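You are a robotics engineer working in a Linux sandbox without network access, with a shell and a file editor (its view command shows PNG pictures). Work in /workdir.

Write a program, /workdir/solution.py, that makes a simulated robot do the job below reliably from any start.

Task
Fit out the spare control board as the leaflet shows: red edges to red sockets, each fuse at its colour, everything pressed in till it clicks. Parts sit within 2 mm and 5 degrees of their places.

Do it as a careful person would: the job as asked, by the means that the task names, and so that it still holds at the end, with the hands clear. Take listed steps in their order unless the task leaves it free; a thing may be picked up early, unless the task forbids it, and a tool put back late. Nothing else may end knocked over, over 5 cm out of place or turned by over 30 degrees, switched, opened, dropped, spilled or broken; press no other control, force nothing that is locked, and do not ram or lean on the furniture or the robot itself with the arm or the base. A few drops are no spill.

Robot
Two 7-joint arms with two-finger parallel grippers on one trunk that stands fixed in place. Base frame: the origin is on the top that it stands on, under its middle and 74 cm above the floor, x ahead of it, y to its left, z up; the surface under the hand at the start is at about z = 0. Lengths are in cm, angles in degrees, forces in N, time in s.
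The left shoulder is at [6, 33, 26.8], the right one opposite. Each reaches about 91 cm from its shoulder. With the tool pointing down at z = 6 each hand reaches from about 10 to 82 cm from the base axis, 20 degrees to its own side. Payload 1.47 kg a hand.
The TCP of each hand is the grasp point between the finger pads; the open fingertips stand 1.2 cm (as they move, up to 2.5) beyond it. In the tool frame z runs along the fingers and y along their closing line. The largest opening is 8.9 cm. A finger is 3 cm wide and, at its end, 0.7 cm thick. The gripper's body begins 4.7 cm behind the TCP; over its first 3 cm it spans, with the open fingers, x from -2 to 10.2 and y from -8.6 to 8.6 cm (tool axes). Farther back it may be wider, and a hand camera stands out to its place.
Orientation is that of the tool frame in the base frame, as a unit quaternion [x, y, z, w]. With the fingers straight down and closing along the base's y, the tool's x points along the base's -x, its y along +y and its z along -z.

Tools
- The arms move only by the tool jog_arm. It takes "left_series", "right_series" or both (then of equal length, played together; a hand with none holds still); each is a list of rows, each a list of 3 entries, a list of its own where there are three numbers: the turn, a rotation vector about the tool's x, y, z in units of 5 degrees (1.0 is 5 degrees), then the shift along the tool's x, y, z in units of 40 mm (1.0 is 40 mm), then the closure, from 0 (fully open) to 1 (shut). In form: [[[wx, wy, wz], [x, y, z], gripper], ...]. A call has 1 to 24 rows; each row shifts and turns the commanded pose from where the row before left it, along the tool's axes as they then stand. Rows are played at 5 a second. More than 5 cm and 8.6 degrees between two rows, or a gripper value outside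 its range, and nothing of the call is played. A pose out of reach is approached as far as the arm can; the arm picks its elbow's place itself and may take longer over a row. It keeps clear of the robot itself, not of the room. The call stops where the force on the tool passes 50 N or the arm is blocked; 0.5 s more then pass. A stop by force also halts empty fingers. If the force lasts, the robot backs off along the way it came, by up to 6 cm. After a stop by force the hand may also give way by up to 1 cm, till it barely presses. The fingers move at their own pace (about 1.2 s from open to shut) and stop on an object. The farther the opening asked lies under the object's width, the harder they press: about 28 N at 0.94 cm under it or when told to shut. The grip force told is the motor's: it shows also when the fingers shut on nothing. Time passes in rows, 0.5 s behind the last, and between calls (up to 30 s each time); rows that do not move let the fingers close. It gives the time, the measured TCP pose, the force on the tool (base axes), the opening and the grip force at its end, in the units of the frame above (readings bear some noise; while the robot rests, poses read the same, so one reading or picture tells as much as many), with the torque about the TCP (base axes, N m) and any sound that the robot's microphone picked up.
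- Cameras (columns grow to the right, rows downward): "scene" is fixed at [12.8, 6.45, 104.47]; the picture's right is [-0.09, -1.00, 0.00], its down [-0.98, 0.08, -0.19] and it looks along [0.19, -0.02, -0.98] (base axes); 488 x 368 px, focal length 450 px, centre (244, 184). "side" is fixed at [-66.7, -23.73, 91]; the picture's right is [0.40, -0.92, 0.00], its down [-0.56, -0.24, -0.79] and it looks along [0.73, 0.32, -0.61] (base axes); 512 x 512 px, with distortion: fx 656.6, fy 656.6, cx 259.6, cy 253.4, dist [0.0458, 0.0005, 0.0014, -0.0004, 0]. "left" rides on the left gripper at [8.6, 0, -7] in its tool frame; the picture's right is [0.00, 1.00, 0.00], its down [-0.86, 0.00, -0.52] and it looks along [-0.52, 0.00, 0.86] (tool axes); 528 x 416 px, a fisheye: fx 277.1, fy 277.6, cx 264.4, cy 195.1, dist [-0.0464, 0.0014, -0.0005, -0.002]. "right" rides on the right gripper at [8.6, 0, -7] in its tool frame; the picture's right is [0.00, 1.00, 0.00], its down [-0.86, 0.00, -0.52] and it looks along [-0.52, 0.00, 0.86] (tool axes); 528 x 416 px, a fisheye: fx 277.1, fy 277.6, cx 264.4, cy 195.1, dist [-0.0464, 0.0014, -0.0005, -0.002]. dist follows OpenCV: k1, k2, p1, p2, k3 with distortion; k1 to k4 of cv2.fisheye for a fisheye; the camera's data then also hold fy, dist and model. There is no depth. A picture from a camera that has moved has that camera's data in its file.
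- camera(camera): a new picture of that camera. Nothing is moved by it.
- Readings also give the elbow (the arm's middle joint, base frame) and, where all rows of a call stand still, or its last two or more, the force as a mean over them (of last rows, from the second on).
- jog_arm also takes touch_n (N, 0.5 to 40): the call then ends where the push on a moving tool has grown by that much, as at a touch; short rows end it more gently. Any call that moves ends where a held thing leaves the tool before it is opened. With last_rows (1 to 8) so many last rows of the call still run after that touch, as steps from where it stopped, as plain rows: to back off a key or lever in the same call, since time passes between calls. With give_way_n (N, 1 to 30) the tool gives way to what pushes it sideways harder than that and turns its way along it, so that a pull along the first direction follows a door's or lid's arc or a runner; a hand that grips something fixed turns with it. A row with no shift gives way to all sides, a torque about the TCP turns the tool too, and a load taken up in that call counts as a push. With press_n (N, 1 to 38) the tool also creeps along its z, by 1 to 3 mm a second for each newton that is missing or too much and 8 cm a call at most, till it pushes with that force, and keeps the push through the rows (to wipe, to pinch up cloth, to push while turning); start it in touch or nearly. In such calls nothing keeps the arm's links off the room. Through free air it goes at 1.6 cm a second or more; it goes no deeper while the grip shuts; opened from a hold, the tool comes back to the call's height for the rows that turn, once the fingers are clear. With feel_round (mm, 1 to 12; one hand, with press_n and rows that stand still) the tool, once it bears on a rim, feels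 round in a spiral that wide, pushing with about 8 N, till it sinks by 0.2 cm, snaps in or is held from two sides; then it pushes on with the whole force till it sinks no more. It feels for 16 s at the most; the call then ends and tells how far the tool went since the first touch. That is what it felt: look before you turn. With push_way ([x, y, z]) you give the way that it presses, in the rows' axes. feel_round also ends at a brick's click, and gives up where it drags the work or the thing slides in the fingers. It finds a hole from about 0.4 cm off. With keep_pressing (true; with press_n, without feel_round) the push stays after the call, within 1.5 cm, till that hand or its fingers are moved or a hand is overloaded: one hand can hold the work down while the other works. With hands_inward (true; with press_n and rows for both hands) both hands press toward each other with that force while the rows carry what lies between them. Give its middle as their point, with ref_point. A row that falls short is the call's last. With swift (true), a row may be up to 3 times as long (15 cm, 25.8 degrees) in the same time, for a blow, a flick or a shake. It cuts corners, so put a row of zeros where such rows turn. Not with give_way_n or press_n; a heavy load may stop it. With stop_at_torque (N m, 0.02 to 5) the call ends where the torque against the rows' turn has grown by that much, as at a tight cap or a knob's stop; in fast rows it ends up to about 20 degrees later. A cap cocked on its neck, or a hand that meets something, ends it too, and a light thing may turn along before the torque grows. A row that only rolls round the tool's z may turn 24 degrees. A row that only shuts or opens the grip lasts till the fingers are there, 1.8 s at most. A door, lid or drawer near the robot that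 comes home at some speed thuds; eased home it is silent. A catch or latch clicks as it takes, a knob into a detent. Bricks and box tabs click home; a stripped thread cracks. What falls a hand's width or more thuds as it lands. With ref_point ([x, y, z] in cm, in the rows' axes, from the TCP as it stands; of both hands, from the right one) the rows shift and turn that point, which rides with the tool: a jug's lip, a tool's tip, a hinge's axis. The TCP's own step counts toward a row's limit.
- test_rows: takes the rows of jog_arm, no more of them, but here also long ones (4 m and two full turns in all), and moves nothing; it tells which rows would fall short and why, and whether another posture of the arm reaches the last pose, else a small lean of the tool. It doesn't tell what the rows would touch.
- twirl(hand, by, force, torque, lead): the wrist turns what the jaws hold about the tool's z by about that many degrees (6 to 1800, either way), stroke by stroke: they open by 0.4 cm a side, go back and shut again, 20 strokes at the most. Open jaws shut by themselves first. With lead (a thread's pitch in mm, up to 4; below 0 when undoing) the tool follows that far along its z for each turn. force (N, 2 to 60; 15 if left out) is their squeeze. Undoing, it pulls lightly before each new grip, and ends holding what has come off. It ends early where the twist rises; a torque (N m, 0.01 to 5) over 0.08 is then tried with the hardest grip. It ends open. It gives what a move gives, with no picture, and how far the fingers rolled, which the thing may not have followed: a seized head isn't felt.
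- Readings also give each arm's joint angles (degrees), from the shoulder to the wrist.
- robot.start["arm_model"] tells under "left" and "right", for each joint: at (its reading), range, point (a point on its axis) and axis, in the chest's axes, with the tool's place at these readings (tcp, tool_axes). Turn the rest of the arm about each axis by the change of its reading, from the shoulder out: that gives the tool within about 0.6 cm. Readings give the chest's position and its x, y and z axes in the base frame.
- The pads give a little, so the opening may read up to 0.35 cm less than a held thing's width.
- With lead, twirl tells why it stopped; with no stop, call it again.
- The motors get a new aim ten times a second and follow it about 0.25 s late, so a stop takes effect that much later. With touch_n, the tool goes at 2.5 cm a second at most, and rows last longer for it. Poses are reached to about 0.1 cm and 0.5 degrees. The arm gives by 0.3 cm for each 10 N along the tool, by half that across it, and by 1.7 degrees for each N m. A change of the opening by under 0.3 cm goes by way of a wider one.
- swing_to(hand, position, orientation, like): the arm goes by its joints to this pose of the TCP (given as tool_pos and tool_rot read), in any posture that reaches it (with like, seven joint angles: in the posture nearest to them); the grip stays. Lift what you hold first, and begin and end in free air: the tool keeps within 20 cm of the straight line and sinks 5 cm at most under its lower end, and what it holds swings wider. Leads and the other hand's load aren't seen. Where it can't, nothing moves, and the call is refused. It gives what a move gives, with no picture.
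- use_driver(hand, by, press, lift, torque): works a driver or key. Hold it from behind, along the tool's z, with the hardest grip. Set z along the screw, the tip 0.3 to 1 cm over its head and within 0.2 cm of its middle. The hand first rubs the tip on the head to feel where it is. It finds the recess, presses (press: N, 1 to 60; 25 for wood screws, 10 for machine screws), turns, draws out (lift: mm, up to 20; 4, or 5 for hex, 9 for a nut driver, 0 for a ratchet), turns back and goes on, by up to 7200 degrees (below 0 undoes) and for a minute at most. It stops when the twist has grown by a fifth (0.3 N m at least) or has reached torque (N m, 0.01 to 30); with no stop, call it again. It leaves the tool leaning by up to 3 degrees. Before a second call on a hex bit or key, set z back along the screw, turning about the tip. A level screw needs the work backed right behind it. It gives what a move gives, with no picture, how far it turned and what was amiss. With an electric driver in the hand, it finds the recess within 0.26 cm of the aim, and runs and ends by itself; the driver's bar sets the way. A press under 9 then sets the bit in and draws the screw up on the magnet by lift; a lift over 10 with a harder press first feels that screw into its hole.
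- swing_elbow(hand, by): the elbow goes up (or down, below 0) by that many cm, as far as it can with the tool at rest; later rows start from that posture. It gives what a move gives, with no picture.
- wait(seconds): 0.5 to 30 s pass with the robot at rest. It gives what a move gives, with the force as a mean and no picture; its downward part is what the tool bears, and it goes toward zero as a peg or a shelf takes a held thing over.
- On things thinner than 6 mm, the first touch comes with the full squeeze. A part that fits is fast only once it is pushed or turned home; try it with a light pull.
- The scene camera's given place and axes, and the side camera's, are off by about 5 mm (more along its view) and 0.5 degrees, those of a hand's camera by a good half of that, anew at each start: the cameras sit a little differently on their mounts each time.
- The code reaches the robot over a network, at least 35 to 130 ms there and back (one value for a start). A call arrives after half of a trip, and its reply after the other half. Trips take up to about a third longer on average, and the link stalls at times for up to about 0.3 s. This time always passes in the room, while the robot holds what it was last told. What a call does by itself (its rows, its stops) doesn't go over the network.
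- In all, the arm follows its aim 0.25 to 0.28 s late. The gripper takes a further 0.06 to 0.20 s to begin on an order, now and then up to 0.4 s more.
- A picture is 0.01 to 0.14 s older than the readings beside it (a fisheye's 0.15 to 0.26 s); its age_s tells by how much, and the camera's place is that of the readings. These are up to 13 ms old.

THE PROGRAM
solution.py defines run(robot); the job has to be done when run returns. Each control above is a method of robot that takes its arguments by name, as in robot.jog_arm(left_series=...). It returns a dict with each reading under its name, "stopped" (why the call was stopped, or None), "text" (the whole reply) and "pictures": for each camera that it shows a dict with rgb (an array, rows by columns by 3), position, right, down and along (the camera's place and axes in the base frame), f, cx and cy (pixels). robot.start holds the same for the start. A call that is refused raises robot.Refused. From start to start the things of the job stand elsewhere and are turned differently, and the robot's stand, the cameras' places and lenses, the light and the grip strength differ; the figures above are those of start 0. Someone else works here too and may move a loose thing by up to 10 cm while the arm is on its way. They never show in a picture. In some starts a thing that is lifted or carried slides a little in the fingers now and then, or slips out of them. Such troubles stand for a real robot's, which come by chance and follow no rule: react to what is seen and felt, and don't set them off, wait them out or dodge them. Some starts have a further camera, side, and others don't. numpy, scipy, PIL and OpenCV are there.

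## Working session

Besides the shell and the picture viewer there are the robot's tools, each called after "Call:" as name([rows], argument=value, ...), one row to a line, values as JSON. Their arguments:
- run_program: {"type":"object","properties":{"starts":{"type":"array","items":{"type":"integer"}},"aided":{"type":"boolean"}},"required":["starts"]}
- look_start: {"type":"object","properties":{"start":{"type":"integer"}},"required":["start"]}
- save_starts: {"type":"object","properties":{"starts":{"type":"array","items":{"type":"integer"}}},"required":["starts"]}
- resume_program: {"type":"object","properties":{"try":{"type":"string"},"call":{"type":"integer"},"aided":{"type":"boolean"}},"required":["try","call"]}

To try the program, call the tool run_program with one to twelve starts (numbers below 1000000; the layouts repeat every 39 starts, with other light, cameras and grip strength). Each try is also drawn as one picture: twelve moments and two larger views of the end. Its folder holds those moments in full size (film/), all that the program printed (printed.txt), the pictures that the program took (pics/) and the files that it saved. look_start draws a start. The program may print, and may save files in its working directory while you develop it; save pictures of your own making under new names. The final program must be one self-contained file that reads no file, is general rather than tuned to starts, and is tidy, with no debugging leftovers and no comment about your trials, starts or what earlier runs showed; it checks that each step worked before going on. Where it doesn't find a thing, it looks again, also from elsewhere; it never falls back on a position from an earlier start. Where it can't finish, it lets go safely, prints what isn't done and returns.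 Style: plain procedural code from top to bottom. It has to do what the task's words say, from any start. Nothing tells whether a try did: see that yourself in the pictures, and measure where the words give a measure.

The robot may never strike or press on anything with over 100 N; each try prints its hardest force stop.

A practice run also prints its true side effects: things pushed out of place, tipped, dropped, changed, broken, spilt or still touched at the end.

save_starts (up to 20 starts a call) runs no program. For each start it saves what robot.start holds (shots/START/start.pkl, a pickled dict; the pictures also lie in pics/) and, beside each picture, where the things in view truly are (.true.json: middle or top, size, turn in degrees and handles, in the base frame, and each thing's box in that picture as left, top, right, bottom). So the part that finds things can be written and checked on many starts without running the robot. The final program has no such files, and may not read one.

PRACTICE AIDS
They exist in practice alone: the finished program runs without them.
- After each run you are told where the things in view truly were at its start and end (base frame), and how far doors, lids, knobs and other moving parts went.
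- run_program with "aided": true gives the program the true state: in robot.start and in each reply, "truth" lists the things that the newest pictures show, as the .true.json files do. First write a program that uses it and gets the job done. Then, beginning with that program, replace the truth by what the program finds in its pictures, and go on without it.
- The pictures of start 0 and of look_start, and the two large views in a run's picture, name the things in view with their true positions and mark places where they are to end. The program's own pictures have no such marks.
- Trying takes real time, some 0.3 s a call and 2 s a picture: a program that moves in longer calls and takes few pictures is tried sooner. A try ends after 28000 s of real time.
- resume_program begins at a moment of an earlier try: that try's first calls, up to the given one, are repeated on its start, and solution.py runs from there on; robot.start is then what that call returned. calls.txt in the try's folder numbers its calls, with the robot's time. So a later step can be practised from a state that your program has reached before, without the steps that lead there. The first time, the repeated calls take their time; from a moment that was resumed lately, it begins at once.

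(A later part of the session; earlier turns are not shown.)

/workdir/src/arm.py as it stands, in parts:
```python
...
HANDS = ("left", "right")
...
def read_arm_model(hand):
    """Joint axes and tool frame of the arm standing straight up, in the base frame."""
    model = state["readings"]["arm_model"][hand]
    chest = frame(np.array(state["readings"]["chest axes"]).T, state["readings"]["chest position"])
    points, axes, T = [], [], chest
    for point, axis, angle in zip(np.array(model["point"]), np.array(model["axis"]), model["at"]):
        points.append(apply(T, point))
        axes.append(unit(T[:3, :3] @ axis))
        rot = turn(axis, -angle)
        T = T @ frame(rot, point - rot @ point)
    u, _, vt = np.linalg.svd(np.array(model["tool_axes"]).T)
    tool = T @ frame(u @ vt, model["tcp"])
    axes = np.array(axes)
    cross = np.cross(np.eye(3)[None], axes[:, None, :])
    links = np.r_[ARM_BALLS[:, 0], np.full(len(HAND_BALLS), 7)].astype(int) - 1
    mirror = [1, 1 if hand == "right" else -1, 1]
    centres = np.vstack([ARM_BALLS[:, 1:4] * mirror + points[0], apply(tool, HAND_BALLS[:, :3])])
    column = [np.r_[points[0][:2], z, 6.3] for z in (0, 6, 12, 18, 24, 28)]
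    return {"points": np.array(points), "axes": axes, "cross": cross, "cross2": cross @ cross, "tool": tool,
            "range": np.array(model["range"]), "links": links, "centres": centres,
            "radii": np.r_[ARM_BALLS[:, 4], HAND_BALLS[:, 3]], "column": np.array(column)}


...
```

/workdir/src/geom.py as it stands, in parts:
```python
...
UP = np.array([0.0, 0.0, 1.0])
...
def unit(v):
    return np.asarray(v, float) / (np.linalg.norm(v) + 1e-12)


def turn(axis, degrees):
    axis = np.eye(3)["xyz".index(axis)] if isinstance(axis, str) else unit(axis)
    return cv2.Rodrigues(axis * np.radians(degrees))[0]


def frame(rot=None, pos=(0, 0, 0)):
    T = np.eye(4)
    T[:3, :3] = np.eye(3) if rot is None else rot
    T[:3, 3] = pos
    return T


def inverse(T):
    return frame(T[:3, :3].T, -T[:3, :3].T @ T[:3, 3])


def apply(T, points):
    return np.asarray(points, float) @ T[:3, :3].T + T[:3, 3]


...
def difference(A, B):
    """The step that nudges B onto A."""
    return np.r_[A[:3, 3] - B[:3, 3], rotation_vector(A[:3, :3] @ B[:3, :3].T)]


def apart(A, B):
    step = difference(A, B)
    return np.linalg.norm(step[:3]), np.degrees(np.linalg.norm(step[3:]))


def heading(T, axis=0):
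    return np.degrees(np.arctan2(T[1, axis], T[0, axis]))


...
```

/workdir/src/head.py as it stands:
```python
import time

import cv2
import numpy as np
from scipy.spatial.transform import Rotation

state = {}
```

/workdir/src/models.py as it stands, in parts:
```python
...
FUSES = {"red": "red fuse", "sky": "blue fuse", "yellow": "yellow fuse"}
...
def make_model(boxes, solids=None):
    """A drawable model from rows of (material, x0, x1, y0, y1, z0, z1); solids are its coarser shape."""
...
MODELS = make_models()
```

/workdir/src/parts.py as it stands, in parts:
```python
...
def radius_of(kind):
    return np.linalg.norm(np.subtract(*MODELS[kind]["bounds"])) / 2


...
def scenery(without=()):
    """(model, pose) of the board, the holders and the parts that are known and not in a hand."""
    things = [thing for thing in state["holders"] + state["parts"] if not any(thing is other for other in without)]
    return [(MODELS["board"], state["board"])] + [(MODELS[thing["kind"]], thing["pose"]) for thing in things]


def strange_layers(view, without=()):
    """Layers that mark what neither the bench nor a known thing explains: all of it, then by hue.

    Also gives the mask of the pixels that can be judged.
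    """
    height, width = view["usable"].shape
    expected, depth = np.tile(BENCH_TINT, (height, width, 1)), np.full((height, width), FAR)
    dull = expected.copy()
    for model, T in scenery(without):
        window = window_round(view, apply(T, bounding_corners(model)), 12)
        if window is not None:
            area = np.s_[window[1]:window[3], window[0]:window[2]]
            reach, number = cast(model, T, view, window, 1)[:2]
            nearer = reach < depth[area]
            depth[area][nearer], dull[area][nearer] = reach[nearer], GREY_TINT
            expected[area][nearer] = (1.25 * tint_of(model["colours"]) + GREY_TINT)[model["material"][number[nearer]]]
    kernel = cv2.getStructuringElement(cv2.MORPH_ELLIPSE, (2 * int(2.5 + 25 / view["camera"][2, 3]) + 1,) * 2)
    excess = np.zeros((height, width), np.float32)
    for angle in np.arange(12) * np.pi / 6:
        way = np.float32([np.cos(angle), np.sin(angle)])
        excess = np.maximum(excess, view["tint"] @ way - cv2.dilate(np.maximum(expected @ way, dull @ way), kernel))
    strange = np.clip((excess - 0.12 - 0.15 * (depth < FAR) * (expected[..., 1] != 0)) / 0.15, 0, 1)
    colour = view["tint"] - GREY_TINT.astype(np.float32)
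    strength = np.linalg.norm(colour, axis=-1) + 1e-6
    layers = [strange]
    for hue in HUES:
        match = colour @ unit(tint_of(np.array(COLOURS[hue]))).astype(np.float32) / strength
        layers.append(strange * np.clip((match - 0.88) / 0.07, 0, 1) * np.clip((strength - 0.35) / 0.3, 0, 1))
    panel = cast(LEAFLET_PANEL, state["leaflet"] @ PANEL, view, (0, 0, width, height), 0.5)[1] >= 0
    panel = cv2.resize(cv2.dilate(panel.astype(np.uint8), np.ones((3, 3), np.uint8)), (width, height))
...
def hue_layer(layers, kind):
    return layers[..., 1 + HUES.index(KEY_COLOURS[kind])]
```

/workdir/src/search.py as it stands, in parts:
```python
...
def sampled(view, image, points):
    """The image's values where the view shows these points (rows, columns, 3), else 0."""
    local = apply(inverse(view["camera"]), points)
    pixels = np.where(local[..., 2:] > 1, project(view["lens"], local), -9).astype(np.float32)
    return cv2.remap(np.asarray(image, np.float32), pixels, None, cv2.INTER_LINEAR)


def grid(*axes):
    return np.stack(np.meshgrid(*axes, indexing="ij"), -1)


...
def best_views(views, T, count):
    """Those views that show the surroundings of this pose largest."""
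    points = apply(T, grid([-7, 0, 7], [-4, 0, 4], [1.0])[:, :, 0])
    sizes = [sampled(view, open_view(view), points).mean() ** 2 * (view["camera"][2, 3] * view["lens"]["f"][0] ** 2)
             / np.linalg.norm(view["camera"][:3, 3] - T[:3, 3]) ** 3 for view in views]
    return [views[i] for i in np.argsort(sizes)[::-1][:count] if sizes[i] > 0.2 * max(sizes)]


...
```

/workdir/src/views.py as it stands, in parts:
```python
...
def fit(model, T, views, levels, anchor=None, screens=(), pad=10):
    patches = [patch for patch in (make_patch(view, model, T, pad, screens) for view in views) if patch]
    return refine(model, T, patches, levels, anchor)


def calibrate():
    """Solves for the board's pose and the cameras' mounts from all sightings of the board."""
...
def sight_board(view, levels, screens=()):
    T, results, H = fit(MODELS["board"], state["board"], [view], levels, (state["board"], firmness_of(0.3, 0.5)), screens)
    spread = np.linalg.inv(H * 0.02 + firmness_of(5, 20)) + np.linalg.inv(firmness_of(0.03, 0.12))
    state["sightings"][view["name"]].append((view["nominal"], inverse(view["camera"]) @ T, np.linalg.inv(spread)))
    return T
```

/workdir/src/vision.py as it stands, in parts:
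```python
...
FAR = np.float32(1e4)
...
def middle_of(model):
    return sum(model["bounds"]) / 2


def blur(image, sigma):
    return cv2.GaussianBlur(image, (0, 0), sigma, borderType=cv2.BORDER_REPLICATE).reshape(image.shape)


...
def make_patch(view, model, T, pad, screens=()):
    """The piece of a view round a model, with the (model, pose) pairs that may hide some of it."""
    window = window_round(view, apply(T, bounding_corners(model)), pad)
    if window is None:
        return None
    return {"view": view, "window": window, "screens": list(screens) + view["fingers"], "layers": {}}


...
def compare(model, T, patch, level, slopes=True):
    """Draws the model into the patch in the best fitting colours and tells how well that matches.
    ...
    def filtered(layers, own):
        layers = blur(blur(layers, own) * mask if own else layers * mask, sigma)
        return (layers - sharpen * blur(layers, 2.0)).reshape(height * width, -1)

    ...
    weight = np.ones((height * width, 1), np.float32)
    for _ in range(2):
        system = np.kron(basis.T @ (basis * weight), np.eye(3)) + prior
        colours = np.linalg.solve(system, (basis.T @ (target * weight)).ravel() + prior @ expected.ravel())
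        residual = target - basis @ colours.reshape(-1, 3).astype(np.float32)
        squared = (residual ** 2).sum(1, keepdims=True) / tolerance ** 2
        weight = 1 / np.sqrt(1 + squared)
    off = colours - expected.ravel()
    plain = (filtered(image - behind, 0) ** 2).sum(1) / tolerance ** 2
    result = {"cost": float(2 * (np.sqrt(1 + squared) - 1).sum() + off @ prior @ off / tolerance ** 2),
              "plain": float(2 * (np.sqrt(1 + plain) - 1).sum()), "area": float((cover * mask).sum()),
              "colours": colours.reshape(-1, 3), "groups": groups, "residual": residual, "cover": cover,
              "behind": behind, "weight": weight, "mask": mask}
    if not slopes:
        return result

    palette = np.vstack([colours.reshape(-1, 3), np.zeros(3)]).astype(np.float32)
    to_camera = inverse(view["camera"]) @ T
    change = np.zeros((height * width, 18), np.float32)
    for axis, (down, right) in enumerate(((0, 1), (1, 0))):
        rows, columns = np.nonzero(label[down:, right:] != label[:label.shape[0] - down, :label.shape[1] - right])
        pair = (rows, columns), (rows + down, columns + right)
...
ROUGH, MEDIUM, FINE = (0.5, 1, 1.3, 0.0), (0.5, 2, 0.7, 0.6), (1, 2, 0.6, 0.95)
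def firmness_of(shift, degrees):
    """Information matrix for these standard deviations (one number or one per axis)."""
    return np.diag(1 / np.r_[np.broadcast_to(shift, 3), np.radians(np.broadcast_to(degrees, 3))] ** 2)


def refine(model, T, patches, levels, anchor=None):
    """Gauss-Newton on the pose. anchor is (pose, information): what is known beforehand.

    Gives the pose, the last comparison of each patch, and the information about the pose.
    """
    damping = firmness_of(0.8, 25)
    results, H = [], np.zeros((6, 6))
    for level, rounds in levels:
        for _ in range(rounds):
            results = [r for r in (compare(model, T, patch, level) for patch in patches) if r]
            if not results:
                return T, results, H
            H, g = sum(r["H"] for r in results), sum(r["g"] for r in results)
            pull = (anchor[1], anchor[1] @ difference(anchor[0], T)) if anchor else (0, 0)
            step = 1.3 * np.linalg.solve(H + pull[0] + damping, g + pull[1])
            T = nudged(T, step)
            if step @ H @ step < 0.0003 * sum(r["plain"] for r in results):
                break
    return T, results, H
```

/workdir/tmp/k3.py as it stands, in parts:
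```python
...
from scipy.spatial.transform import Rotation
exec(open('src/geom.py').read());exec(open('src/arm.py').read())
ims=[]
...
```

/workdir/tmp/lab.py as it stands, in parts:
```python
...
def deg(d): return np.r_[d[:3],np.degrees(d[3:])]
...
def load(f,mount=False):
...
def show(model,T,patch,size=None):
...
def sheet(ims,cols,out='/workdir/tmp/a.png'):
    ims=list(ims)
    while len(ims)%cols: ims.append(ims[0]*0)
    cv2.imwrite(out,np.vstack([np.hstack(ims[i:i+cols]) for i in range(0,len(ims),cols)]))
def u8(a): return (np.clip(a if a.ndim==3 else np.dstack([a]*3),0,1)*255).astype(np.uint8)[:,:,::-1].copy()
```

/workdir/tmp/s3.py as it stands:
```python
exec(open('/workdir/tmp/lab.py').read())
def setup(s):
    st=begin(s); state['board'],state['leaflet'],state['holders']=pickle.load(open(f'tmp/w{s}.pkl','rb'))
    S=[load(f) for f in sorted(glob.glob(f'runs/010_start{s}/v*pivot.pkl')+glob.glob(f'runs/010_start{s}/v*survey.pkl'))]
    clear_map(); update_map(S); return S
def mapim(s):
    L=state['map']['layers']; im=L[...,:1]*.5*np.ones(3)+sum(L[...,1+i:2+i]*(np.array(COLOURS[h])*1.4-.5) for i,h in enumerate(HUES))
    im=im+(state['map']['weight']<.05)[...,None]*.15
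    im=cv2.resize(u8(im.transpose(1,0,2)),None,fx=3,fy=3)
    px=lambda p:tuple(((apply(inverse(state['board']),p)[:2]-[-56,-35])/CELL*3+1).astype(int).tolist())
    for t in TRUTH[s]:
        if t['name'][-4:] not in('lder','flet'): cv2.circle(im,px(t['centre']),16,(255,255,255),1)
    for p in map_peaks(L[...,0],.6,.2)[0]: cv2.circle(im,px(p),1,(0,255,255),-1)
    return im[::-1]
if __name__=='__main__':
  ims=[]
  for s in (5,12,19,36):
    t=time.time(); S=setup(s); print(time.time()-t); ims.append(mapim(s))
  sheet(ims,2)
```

View /workdir/tmp/a.png

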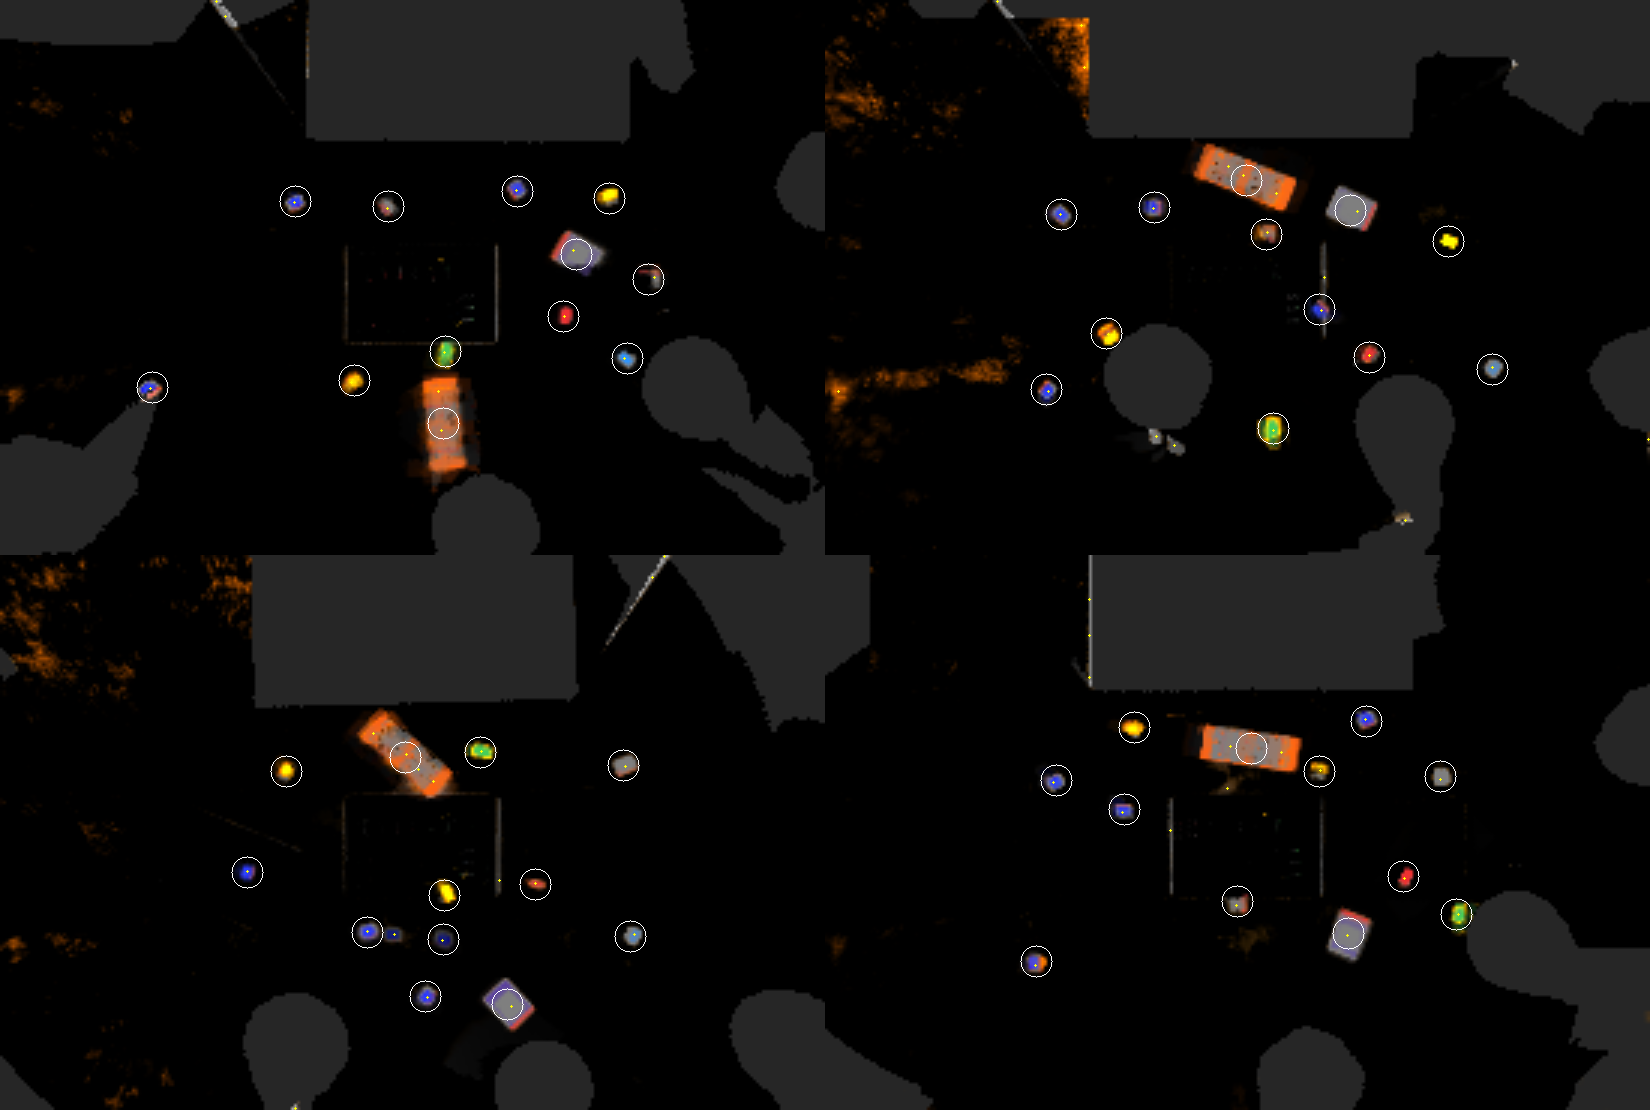

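```bash
cd /workdir && python - <<'E'
s=open('src/parts.py').read()
s=s.replace('''    expected, depth = np.tile(BENCH_TINT, (height, width, 1)), np.full((height, width), FAR)
    dull = expected.copy()
''','''    expected, dull = (np.tile(share * BENCH_TINT, (height, width, 1)) for share in (1.22, 0.95))
    depth = np.full((height, width), FAR)
''')
s=s.replace("0.15 * (depth < FAR) * (expected[..., 1] != 0)","0.15 * (np.linalg.norm(expected - dull, axis=-1) > 0.3)")
s+='''

def strange_middle(views, layers, kind, near):
    """The point near this one round which all the views show most of something of this kind."""
    size = radius_of(kind)
    step = size / 6
    steps = np.arange(-12, 13) * step
    points = grid(near[0] + steps, near[1] + steps, np.arange(0, 5.5, step))
    flat, filled = points.reshape(len(steps), -1, 3), 1.0
    for view, (layer, judged) in zip(views, layers):
        image = np.where(judged > 0, 0.6 * layer[..., 0] + 0.4 * hue_layer(layer, kind), 0.3)
        filled = np.minimum(filled, sampled(view, image, flat))
    filled = gaussian_filter(filled.reshape(points.shape[:3]), 2.2, mode="constant")
    filled *= np.exp(-((points - near)[..., :2] ** 2).sum(-1) / (2 * (1.3 * size) ** 2))
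    return points.reshape(-1, 3)[filled.argmax()]


def tilting(way, onto):
    """The shortest turn that takes one direction onto another."""
    axis = np.cross(way, onto)
    angle = np.degrees(np.arctan2(np.linalg.norm(axis), np.dot(way, onto)))
    return turn(axis if np.linalg.norm(axis) > 1e-6 else "y", angle)


def trial_turns():
    """Orientations that cover all the ways a part may lie, up to a half turn about its own upright."""
    ups = [(0, 0, 1), (0, 0, -1), (1, 0, 0), (0, 1, 0), (1, 0, 1), (0, 1, 1), (1, 0, -1), (0, 1, -1), (1, 1, 0), (1, -1, 0)]
    return [turn("z", yaw) @ tilting(unit(up), UP) for up in ups for yaw in range(0, 360 if any(up[:2]) else 180, 36)]


def total_cost(model, T, patches, level):
    results = [compare(model, T, patch, level, False) for patch in patches]
    sunk = np.maximum(0, -0.15 - apply(T, model["corners"])[..., 2].min())
    return sum(r["cost"] for r in results) * (1 + sunk) if all(results) else np.inf


def share_of(results):
    """How much of the contrast, where the model lies, the model explains."""
    return sum(r["gain"] for r in results) / (sum(r["contrast"] for r in results) + 1e-9)


HALF_TURN = frame(turn("z", 180))


def recognise(views, near, kinds):
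    """The best fitting (kind, pose, share) for the strange thing near this point."""
    layers = [strange_layers(view) for view in views]
    middles = {kind: strange_middle(views, layers, kind, near) for kind in kinds}
    reach = max(radius_of(kind) for kind in kinds) * 0.9
    room = make_model([("black", *[-reach, reach] * 3)])
    patches = [make_patch(view, room, frame(None, middles[kinds[0]]), 4, scenery()) for view in views]
    patches = [patch for patch in patches if patch]
    trials = [(kind, frame(rot, middles[kind] - rot @ middle_of(MODELS[kind]))) for kind in kinds for rot in trial_turns()]
    for level, rounds, keep in ((ROUGH, 0, 40), (ROUGH, 2, 14), (ROUGH, 4, 5), (MEDIUM, 4, 3), (FINE, 4, 1)):
        if level == MEDIUM:
            trials += [(kind, T @ HALF_TURN) for kind, T in trials]
        trials = [(kind, refine(MODELS[kind], T, patches, [(level, rounds)])[0]) for kind, T in trials]
        costs = [total_cost(MODELS[kind], T, patches, level) for kind, T in trials]
        ranked, trials = [trials[i] for i in np.argsort(costs)], []
        trace("ranked", level, (ranked, np.sort(costs)))
        for kind, T in ranked:
            if len(trials) < keep and not any(kind == other and apart(T, U)[1] < 10 for other, U in trials):
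                trials.append((kind, T))
    kind, T = trials[0]
    return kind, T, share_of(refine(MODELS[kind], T, patches, [(FINE, 1)])[1])
'''
open('src/parts.py','w').write(s)
s=open('src/head.py').read()
s=s.replace("from scipy.spatial.transform","from scipy.ndimage import gaussian_filter\nfrom scipy.spatial import ConvexHull\nfrom scipy.spatial.transform")
open('src/head.py','w').write(s)
s=open('src/vision.py').read()
old=s[s.index("    plain = (filtered(image - behind"):s.index("    if not slopes:")]
new='''    plain = 2 * np.sqrt(1 + (filtered(image - behind, 0) ** 2).sum(1) / tolerance ** 2) - 2
    misfit, odd_colours = 2 * np.sqrt(1 + squared[:, 0]) - 2, off @ prior @ off / tolerance ** 2
    own = empty.ravel() < 0.97
    result = {"cost": float(misfit.sum() + odd_colours), "plain": float(plain.sum()), "contrast": float(plain[own].sum()),
              "gain": float((plain - misfit)[own].sum() - odd_colours), "area": float((cover * mask).sum()),
              "colours": colours.reshape(-1, 3), "groups": groups, "residual": residual, "cover": cover,
              "behind": behind, "weight": weight, "mask": mask}
'''
s=s.replace(old,new)
# turn about the model's middle rather than its origin when damping
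s=s.replace('''    damping = firmness_of(0.8, 25)
    results, H''','''    results, H''')
s=s.replace('''            step = 1.3 * np.linalg.solve(H + pull[0] + damping, g + pull[1])
''','''            to_middle = np.eye(6)
            to_middle[:3, 3:] = np.cross(T[:3, :3] @ middle_of(model), np.eye(3))
            damping = to_middle.T @ firmness_of(0.8, 25) @ to_middle
            step = 1.3 * np.linalg.solve(H + pull[0] + damping, g + pull[1])
''')
open('src/vision.py','w').write(s)
s=open('src/arm.py').read()
s=s.replace('''    column = [np.r_[points[0][:2], z, 6.3] for z in (0, 6, 12, 18, 24, 28)]
''','''    column = [np.r_[points[0][:2], z, 6.3] for z in (0, 6, 12, 18, 24, 28)] + [np.r_[points[0][:2] - [6.5, 0], 2.5, 3.6]]
''')
open('src/arm.py','w').write(s)
E
python - <<'E'
import numpy as np
a=np.array([1.,2,3]); w=np.array([.1,.2,-.3])
print(np.cross(a,np.eye(3))@w, np.cross(w,a))
E
cat > tmp/r1.py <<'E'
__name__='x'; exec(open('/workdir/tmp/s3.py').read())
ims=[]; last={}
def trace(n,l,x):
    if n=='ranked': last[l]=x
for s in map(int,sys.argv[1:]):
    S=setup(s)
    for v in S:
        if 'survey' in v['file'] and best_views([v],state['board'],1): sight_board(v,[(ROUGH,3),(MEDIUM,3),(FINE,3)])
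    calibrate(); M=dict(state['mount']); print({h:deg(difference(M[h],np.eye(4))) for h in M})
    groups={}
    for f in sorted(glob.glob(f'runs/010_start{s}/v*.pkl')):
        if 'survey' in f or 'pivot' in f: continue
        v=load(f); groups.setdefault(str(v['d']['extra']),[]).append(v)
    for V in groups.values():
        t=V[0]['d']['extra']; c=np.array(t['centre'])
        if t['name']=='blade fuse':
            kinds=[max(FUSES.values(),key=lambda k:blur(np.ascontiguousarray(hue_layer(state['map']['layers'],k)),2).ravel()[np.argmin(np.linalg.norm((state['map']['points']-c)[...,:2],axis=-1))])]
        else: kinds=[t['name']]
        t0=time.time(); k,T,sh=recognise(V,c+[.4,-.4,0],kinds); m=MODELS[k]
        print(s,k,'t%.1f'%(time.time()-t0),'share %.2f'%sh,'err',(apply(T,middle_of(m))-c).round(2),'tilt',round(np.degrees(np.arccos(T[2,2]))),t['tilt'],'yaw',round(heading(T)),t['yaw'],'low %.2f'%apply(T,m['corners'])[...,2].min(),t['foot_top_z'][0],[(int(c_),int(apart(U,T)[1])) for (_,U),c_ in zip(*last[FINE])])
        ims.append(np.hstack([show(m,T,make_patch(v,m,T,10,scenery()),130) for v in (V+V)[:2]]))
sheet(ims,3,f'tmp/a{sys.argv[1]}.png')
E
python tmp/r1.py 5 12 > tmp/o1.txt & python tmp/r1.py 19 36 > tmp/o2.txt; wait; cat tmp/o1.txt tmp/o2.txt
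```

```text
[ 1.2 -0.6  0. ] [ 1.2 -0.6  0. ]
{'left': array([ 0.878,  0.042, -0.199,  0.137, -0.798,  0.095]), 'right': array([-0.126, -0.072,  0.05 , -0.558,  0.496, -0.298])}
5 axis driver t2.4 share 0.21 err [ 0.08 -0.37  0.38] tilt 39 0 yaw 61 -21.0 low -0.08 0.0 [(1392, 0), (1411, 153), (1462, 108)]
5 axis driver t2.0 share 0.27 err [ 0.36 -0.02 -0.17] tilt 80 0 yaw -1 1.0 low -0.19 0.0 [(2020, 0), (2029, 11), (2075, 172)]
5 axis driver t2.2 share 0.41 err [-0.02  0.42  0.1 ] tilt 155 180 yaw -104 -99.0 low -0.09 0.0 [(1219, 0), (1356, 178), (1393, 78)]
5 extruder driver t2.2 share 0.17 err [-0.87  0.46  0.04] tilt 90 0 yaw -108 162.0 low 0.13 0.0 [(2705, 0), (2724, 179), (2893, 119)]
5 red fuse t1.2 share 0.87 err [ 0.24  1.03 -0.72] tilt 103 90 yaw -63 -57.0 low -0.32 0.6 [(272, 0), (272, 179), (389, 176)]
5 fan bridge t8.9 share 0.46 err [ 0.02 -0.53 -0.06] tilt 1 0 yaw 139 -40.0 low -0.17 0.0 [(16440, 0), (16440, 180), (18750, 27)]
5 axis driver t2.5 share 0.43 err [-0.12  0.02  0.43] tilt 1 0 yaw -103 -104.0 low 0.43 0.0 [(890, 0), (931, 25), (1025, 179)]
5 blue fuse t1.2 share 0.72 err [-0.42 -0.08 -0.07] tilt 102 105 yaw -179 -179.0 low -0.04 0.0 [(306, 0), (306, 180), (484, 128)]
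5 yellow fuse t1.2 share 0.67 err [-0.09 -0.07  0.11] tilt 91 90 yaw 61 60.0 low 0.14 0.0 [(322, 0), (322, 180), (422, 158)]
5 host module t6.7 share -0.11 err [0.09 0.69 0.38] tilt 114 7 yaw 173 -165.0 low -0.18 -0.1 [(18733, 0), (20310, 14), (20521, 175)]
5 radio module t2.1 share 0.30 err [ 0.29 -1.29 -0.16] tilt 64 0 yaw -140 133.0 low -0.13 0.6 [(1102, 0), (1308, 165), (1432, 174)]
{'left': array([-0.666,  0.065, -0.232,  0.014,  0.625,  0.386]), 'right': array([ 0.518, -0.908, -0.239, -0.277, -0.58 ,  0.339])}
12 axis driver t2.5 share 0.33 err [-0.25 -0.32 -0.04] tilt 91 0 yaw -135 -133.0 low 0.03 0.0 [(2228, 0), (2236, 179), (2422, 168)]
12 axis driver t2.4 share 0.42 err [ 0.4   0.33 -0.23] tilt 8 0 yaw 134 134.0 low 0.29 0.6 [(2505, 0), (2507, 179), (2561, 84)]
12 axis driver t2.4 share 0.58 err [-0.27  0.52  0.  ] tilt 2 0 yaw 88 89.0 low -0.03 0.0 [(2920, 0), (3186, 178), (3411, 106)]
12 axis driver t2.3 share 0.43 err [-0.52  0.12  0.04] tilt 89 0 yaw 138 -46.0 low 0.04 0.0 [(2890, 0), (2967, 177), (3027, 173)]
12 host module t6.0 share -0.10 err [ 0.2  -0.6   0.34] tilt 95 0 yaw -177 65.0 low -0.86 0.0 [(23324, 0), (23494, 165), (24914, 177)]
12 radio module t2.1 share 0.65 err [1.24 0.35 0.14] tilt 18 41 yaw 82 83.0 low 0.10 -0.4 [(2434, 0), (2473, 177), (3797, 178)]
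12 terminal block t1.7 share 0.69 err [ 0.54 -0.21 -0.45] tilt 2 0 yaw 0 2.0 low -0.51 0.0 [(910, 0), (1142, 179), (1271, 179)]
12 fan bridge t8.6 share -0.29 err [ 0.84 -0.02  0.49] tilt 91 0 yaw 68 -112.0 low 0.04 0.0 [(30022, 0), (30022, 180), (39203, 176)]
12 red fuse t1.3 share 0.65 err [2.95 1.52 1.89] tilt 100 90 yaw -139 148.0 low 1.27 0.0 [(326, 0), (432, 169), (432, 151)]
12 blue fuse t1.0 share -0.46 err [-0.85 -0.15  0.72] tilt 63 90 yaw 20 -36.0 low -0.02 0.0 [(1421, 0), (1532, 66), (1532, 124)]
12 yellow fuse t1.0 share 0.72 err [-0.23 -0.74 -0.18] tilt 83 62 yaw -144 -110.0 low 0.03 0.3 [(354, 0), (358, 179), (358, 1)]
{'left': array([ 0.484, -0.578, -0.364, -0.388, -0.441,  0.201]), 'right': array([ 0.226, -0.208, -0.401,  0.667, -0.184,  0.471])}
19 axis driver t2.5 share -0.01 err [1.3  0.6  3.85] tilt 88 0 yaw 159 -14.0 low 3.69 0.0 [(2793, 0), (3012, 158), (3019, 91)]
19 axis driver t2.2 share 0.47 err [-0.57  0.02  0.08] tilt 101 0 yaw -126 56.0 low 0.19 0.0 [(1092, 0), (1143, 179), (1145, 101)]
19 axis driver t2.2 share 0.73 err [ 0.08 -0.28 -0.5 ] tilt 0 0 yaw -107 73.0 low 0.10 0.6 [(841, 0), (847, 179), (992, 103)]
19 axis driver t2.1 share 0.41 err [-0.11 -0.27  0.23] tilt 113 0 yaw 86 20.0 low 0.14 0.0 [(1087, 0), (1111, 179), (1226, 163)]
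19 extruder driver t2.5 share 0.45 err [ 0.13  0.1  -0.17] tilt 12 0 yaw -125 -117.0 low -0.34 0.0 [(942, 0), (971, 178), (974, 83)]
19 terminal block t1.9 share 0.25 err [ 0.14 -0.81  0.85] tilt 70 0 yaw -89 -106.0 low 0.57 0.0 [(658, 0), (660, 179), (738, 114)]
19 fan bridge t9.1 share -0.15 err [-0.57  0.17  0.13] tilt 48 2 yaw -140 -132.0 low -0.38 0.0 [(21652, 0), (21652, 180), (24538, 46)]
19 red fuse t1.2 share 0.44 err [ 0.03  0.09 -0.44] tilt 178 180 yaw 78 -101.0 low -0.47 0.0 [(814, 0), (814, 180), (962, 17)]
19 blue fuse t1.1 share 0.67 err [-0.   -0.11 -0.21] tilt 91 90 yaw -32 -31.0 low -0.16 0.0 [(729, 0), (729, 180), (1221, 178)]
19 host module t5.6 share -0.05 err [0.08 0.07 0.14] tilt 78 0 yaw -119 43.0 low -0.86 0.0 [(39232, 0), (39896, 174), (41779, 179)]
19 radio module t2.0 share 0.64 err [ 0.07 -0.09 -0.22] tilt 11 0 yaw 20 21.0 low -0.39 0.0 [(2190, 0), (2764, 105), (2987, 173)]
{'left': array([ 0.61 , -0.111, -0.122,  0.072,  0.515, -0.016]), 'right': array([ 0.814,  0.69 ,  0.221, -0.137, -0.775,  0.304])}
36 axis driver t2.4 share 0.14 err [-0.23 -0.03 -0.08] tilt 95 0 yaw -142 132.0 low -0.17 0.0 [(2378, 0), (2386, 179), (2455, 165)]
36 axis driver t2.4 share 0.66 err [-0.49 -0.03  0.16] tilt 99 100 yaw -124 -133.0 low 0.10 -0.2 [(1372, 0), (1460, 179), (2510, 89)]
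36 axis driver t2.3 share 0.32 err [ 0.07 -0.18  0.54] tilt 97 0 yaw 71 166.0 low 0.62 0.0 [(1989, 0), (1992, 179), (2031, 114)]
36 extruder driver t2.3 share 0.36 err [ 0.99 -0.73  0.18] tilt 128 0 yaw -1 103.0 low -0.07 0.0 [(2795, 0), (2815, 176), (2922, 61)]
36 host module t5.7 share 0.57 err [-0.3  -0.13 -0.18] tilt 0 0 yaw -66 113.0 low -0.24 0.0 [(5054, 0), (5277, 179), (18399, 144)]
36 radio module t2.3 share 0.46 err [-0.26 -0.34  0.75] tilt 86 25 yaw 45 46.0 low 0.27 -0.3 [(3526, 0), (3707, 178), (4207, 151)]
36 fan bridge t8.0 share 0.39 err [ 0.15 -0.48 -0.43] tilt 1 0 yaw 38 -143.0 low -0.48 0.0 [(37251, 0), (37251, 180), (64418, 155)]
36 axis driver t2.6 share 0.14 err [ 0.14 -0.16  1.86] tilt 79 0 yaw -13 -23.0 low 1.66 0.0 [(2037, 0), (2077, 28), (2088, 174)]
36 red fuse t1.4 share 0.20 err [ 0.56 -0.38  1.7 ] tilt 74 90 yaw -165 -72.0 low 1.59 0.6 [(1775, 0), (1795, 179), (1795, 6)]
36 yellow fuse t1.3 share -0.13 err [0.23 0.04 0.99] tilt 98 90 yaw 84 -130.0 low 0.21 0.0 [(1604, 0), (1604, 179), (1725, 177)]
```

```bash
cd /workdir && cat > tmp/r2.py <<'E'
__name__='x'; exec(open('/workdir/tmp/s3.py').read())
ims=[]
for s in (5,12,19,36):
    S=setup(s)
    for v in best_views(S,state['board'],3):
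        m=MODELS['board']; T,res,H=fit(m,state['board'],[v],[(ROUGH,3),(MEDIUM,3),(FINE,5)],(state['board'], firmness_of(0.3, 0.5)))
        print(s,v['file'][-22:],deg(difference(T,state['board'])),share_of(res))
        ims.append(show(m,T,make_patch(v,m,T,10),270))
sheet(ims,3)
E
python tmp/r2.py
```

```text
5 /v017_right_survey.pkl [-0.184  0.206  0.129 -0.287  0.12  -0.025] 0.0786777481490282
5 5/v004_left_survey.pkl [ 0.024  0.254  0.002 -0.151  0.36   0.033] 0.3369436325622582
5 5/v002_left_survey.pkl [ 0.071  1.074  0.465  0.4    1.64  -0.46 ] 0.42116129243978523
12 2/v004_left_survey.pkl [-0.142  0.063 -0.162  0.008  0.019 -0.381] 0.40463583614530224
12 2/v003_left_survey.pkl [ 0.056  0.557  0.322 -1.271 -1.079 -0.034] 0.4203905469499533
12 2/v001_right_pivot.pkl [ 0.141 -0.316  0.253  0.437 -0.124 -0.42 ] 0.4840279978389468
19 9/v004_left_survey.pkl [ 0.106  0.023 -0.402  0.4    0.381 -0.031] 0.3227743329764434
19 19/v000_left_pivot.pkl [-0.025 -0.089 -0.457 -0.119 -0.293 -0.105] 0.3125092875500149
19 9/v001_right_pivot.pkl [-0.042 -0.205  0.148  1.193  0.277  0.283] 0.43986488127371104
36 6/v004_left_survey.pkl [ 0.068  0.271 -0.183  0.038  0.03  -0.254] 0.3807597579393959
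36 /v019_right_survey.pkl [-0.035  0.155  0.389  0.587 -0.004 -0.119] 0.31489041398474293
36 /v021_right_survey.pkl [-0.407 -0.841  1.058  0.305 -1.49  -0.617] 0.5091790992655844
```

View /workdir/tmp/a.png

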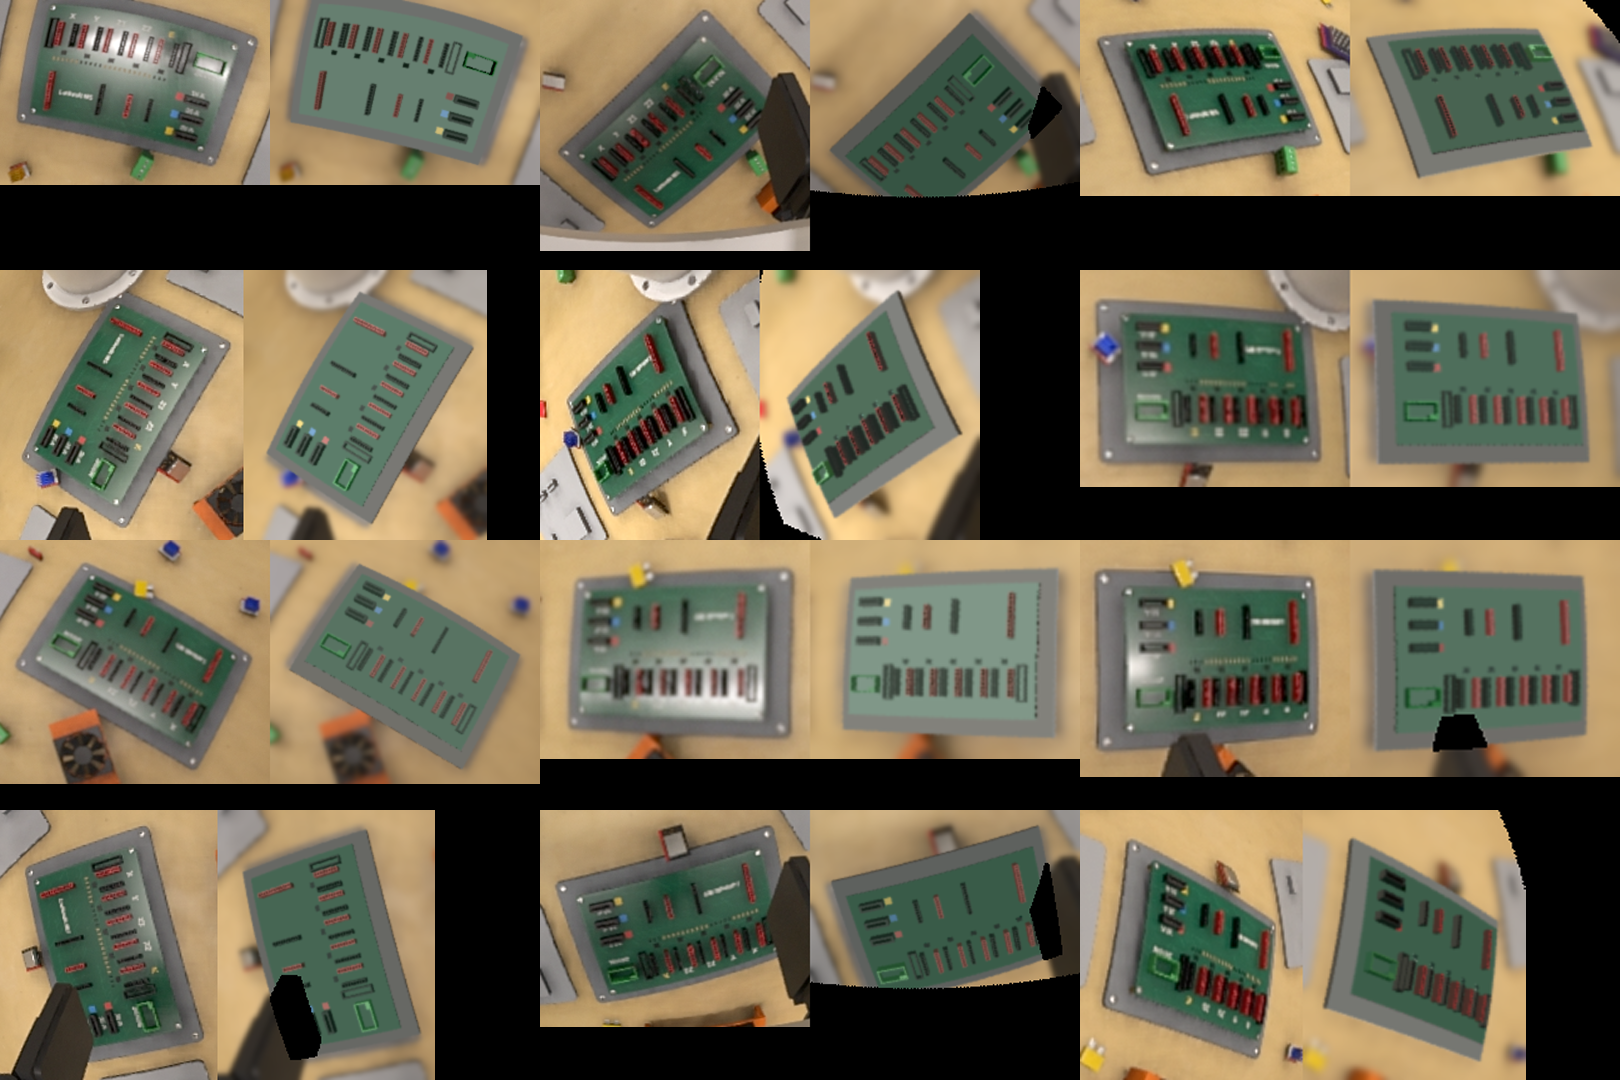

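```bash
cd /workdir && cat > tmp/r3.py <<'E'
__name__='x'; exec(open('/workdir/tmp/s3.py').read())
def sight(view,levels):
    T, results, H = fit(MODELS["board"], state["board"], [view], levels, (state["board"], firmness_of(0.3, 0.5)))
    ray=T[:3,3]-view['camera'][:3,3]; d=np.linalg.norm(ray)
    spread = np.linalg.inv(H * 0.02 + firmness_of(5, 20)) + np.linalg.inv(firmness_of(0.002*d, [0.025*d,.025*d,0.008*d]))
    spread[:3,:3]+=np.outer(ray,ray)*(0.0004*d)**2
    state["sightings"][view["name"]].append((view["nominal"], inverse(view["camera"]) @ T, np.linalg.inv(spread)))
for s in map(int,sys.argv[1:]):
    S=setup(s); V=[load(f) for f in sorted(glob.glob(f'runs/010_start{s}/v*.pkl'))]
    N=[v for h in HANDS for v in best_views([v for v in V if v['name']==h],state['board'],7)]
    for it in range(2):
        state['sightings']={h:[] for h in HANDS}
        for v in N:
            v['camera']=v['nominal']@state['mount'][v['name']]; sight(v,[(ROUGH,3),(MEDIUM,3),(FINE,3)])
        calibrate(); M=dict(state['mount']); print(s,{h:deg(difference(M[h],np.eye(4))) for h in M})
    for h in HANDS:
        for nom,seen,_ in state['sightings'][h]:
            T=nom@M[h]@seen; ray=T[:3,3]-nom[:3,3]; e=deg(difference(T,state['board'])); a=e[:3]@unit(ray)
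            print('   ',h,'d %.0f el %.0f offaxis %.0f along %.2f'%(np.linalg.norm(ray),np.degrees(np.arcsin(-unit(ray)[2])),np.degrees(np.arccos(unit(ray)@nom[:3,2])),a),(e[:3]-a*unit(ray)).round(2),e[3:].round(2))
    pickle.dump((state['board'],M),open(f'tmp/cal{s}.pkl','wb'))
E
python tmp/r3.py 5 12 > tmp/o1.txt & python tmp/r3.py 19 36 > tmp/o2.txt; wait; cat tmp/o1.txt tmp/o2.txt
```

```text
5 {'left': array([ 0.166,  0.006, -0.142,  0.426,  0.02 , -0.029]), 'right': array([ 0.074, -0.076,  0.041,  0.039,  0.059, -0.013])}
5 {'left': array([ 0.178, -0.003, -0.136,  0.38 ,  0.022,  0.002]), 'right': array([ 0.069, -0.065,  0.05 ,  0.028,  0.052, -0.004])}
    left d 20 el 50 offaxis 48 along -0.17 [-0.05  0.07 -0.06] [-0.03 -0.61  0.09]
    left d 15 el 64 offaxis 51 along -0.21 [-0.08 -0.02  0.02] [-0.58  1.04  0.23]
    left d 32 el 69 offaxis 21 along -0.11 [ 0.02 -0.02 -0.01] [-0.38  0.26  0.01]
    left d 24 el 35 offaxis 24 along 0.07 [ 0.01 -0.   -0.01] [-0.16  0.09  0.14]
    left d 38 el 51 offaxis 39 along -1.05 [ 0.03  0.06 -0.05] [ 0.16  1.42 -0.46]
    left d 22 el 40 offaxis 55 along -0.03 [ 0.   -0.    0.01] [ 0.04  0.41 -0.2 ]
    left d 12 el 59 offaxis 69 along -0.05 [ 0.01 -0.03  0.01] [-0.11  0.05 -0.02]
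    right d 26 el 83 offaxis 27 along -0.08 [0. 0. 0.] [-0.22  0.04 -0.01]
12 {'left': array([ 0.004,  0.211, -0.155, -0.029, -0.087,  0.136]), 'right': array([ 0.167, -0.124, -0.103,  0.147, -0.061,  0.098])}
12 {'left': array([ 0.048,  0.206, -0.139, -0.061, -0.151,  0.114]), 'right': array([ 0.159, -0.114, -0.104,  0.144, -0.082,  0.079])}
    left d 32 el 72 offaxis 19 along -0.03 [-0.01 -0.01  0.  ] [ 0.29  0.2  -0.03]
    left d 23 el 28 offaxis 12 along -0.21 [-0.01 -0.   -0.01] [0.45 0.31 0.14]
    left d 20 el 33 offaxis 28 along -0.09 [0.01 0.01 0.  ] [-0.05 -0.3  -0.04]
    left d 22 el 29 offaxis 12 along 0.12 [ 0.  0. -0.] [-0.01 -0.07 -0.02]
    left d 22 el 29 offaxis 12 along 0.11 [ 0.    0.   -0.01] [-0.01 -0.06 -0.01]
    left d 26 el 42 offaxis 31 along 0.04 [0.   0.02 0.01] [ 0.37  0.14 -0.25]
    left d 41 el 46 offaxis 44 along -0.76 [ 0.04  0.02 -0.04] [-1.54 -0.95  0.38]
    right d 47 el 66 offaxis 23 along -0.38 [-0.08  0.04  0.03] [ 0.32 -0.01  0.02]
    right d 41 el 46 offaxis 44 along -1.09 [ 0.04 -0.04 -0.05] [ 1.32 -0.46 -0.27]
    right d 42 el 45 offaxis 45 along -0.14 [0.   0.01 0.01] [0.58 0.3  0.04]
19 {'left': array([ 0.236, -0.114, -0.431,  0.062, -0.349,  0.027]), 'right': array([ 0.175, -0.147,  0.09 , -0.133, -0.002,  0.194])}
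19 {'left': array([ 0.158, -0.206, -0.437, -0.077, -0.215, -0.189]), 'right': array([ 0.176, -0.137,  0.074, -0.127, -0.03 ,  0.196])}
    left d 24 el 47 offaxis 29 along -0.04 [-0.01  0.01  0.01] [ 0.29 -0.21 -0.26]
    left d 31 el 74 offaxis 16 along -0.09 [ 0.    0.04 -0.  ] [ 0.89  0.07 -0.06]
    left d 11 el 73 offaxis 60 along 0.01 [-0.01  0.01  0.  ] [0.23 0.06 0.07]
    left d 25 el 45 offaxis 24 along 0.09 [ 0.03  0.01 -0.03] [-0.09 -0.14  0.09]
    left d 21 el 40 offaxis 45 along 0.07 [ 0.   -0.01 -0.01] [ 0.07 -0.02 -0.09]
    left d 24 el 34 offaxis 28 along 0.02 [ 0.   -0.02  0.02] [-0.83 -0.01 -0.36]
    left d 44 el 68 offaxis 22 along -0.05 [-0.03 -0.04  0.02] [-0.28 -0.47  0.01]
    right d 21 el 40 offaxis 50 along -0.30 [-0.  0. -0.] [-0.24  0.38  0.02]
    right d 45 el 63 offaxis 27 along -0.02 [0.03 0.03 0.01] [1.14 0.2  0.02]
    right d 33 el 66 offaxis 24 along -0.13 [0.02 0.07 0.01] [1.11 0.6  0.28]
    right d 42 el 46 offaxis 44 along -0.37 [-0.03 -0.05 -0.06] [ 0.54 -0.07  0.04]
36 {'left': array([ 0.245, -0.119, -0.205, -0.402,  0.081,  0.061]), 'right': array([ 0.23 ,  0.165,  0.148,  0.123, -0.241,  0.087])}
36 {'left': array([ 0.244, -0.123, -0.206, -0.42 ,  0.088,  0.054]), 'right': array([ 0.229,  0.166,  0.142,  0.132, -0.24 ,  0.091])}
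    left d 18 el 60 offaxis 26 along -0.06 [-0.  0. -0.] [-0.37  0.21  0.04]
    left d 18 el 60 offaxis 26 along -0.06 [-0.01 -0.   -0.  ] [-0.37  0.22  0.04]
    left d 24 el 47 offaxis 33 along 0.03 [ 0.   -0.   -0.01] [-0.15  0.08 -0.05]
    left d 32 el 72 offaxis 18 along -0.12 [ 0.02 -0.   -0.  ] [ 0.33 -0.56 -0.24]
    left d 26 el 43 offaxis 23 along -0.10 [ 0.03 -0.   -0.02] [ 0.17 -0.15 -0.2 ]
    right d 32 el 68 offaxis 22 along -0.26 [ 0.02  0.03 -0.  ] [0.68 0.28 0.11]
    right d 40 el 46 offaxis 44 along -1.22 [-0.01 -0.07 -0.06] [ 0.18 -1.28 -0.39]
    right d 44 el 62 offaxis 28 along -0.31 [0.02 0.07 0.04] [ 0.49 -0.66 -0.36]
    right d 28 el 28 offaxis 46 along -0.66 [-0.    0.01  0.  ] [0.28 0.01 0.17]
```

```bash
cd /workdir && cat > tmp/r4.py <<'E'
__name__='x'; exec(open('/workdir/tmp/s3.py').read())
ims=[]
for s in (5,12,19,36):
    S=setup(s); state['board'],state['mount']=pickle.load(open(f'tmp/cal{s}.pkl','rb'))
    V=[load(f) for f in sorted(glob.glob(f'runs/010_start{s}/v*left*.pkl'))]
    v=[v for v in V if 'v004' in v['file']][0]
    P=apply(state['board'],grid(np.arange(-11,11,.03),np.arange(8,-8,-.03),[0.6])[:,:,0].transpose(1,0,2))
    im=u8(sampled(v,v['rgb'],P))
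    cv2.rectangle(im,(int((11-9.425)/.03),int((8-6.55)/.03)),(int((11+9.425)/.03),int((8+6.55)/.03)),(0,0,255),1)
    c=apply(inverse(state['board']),v['camera'][:3,3]); print(c)
    ims.append(im)
sheet(ims,2)
E
python tmp/r4.py
```

```text
[ 6.167  9.582 30.184]
[ 0.12  10.143 30.114]
[-1.04   8.242 30.406]
[ 0.001 10.254 30.214]
```

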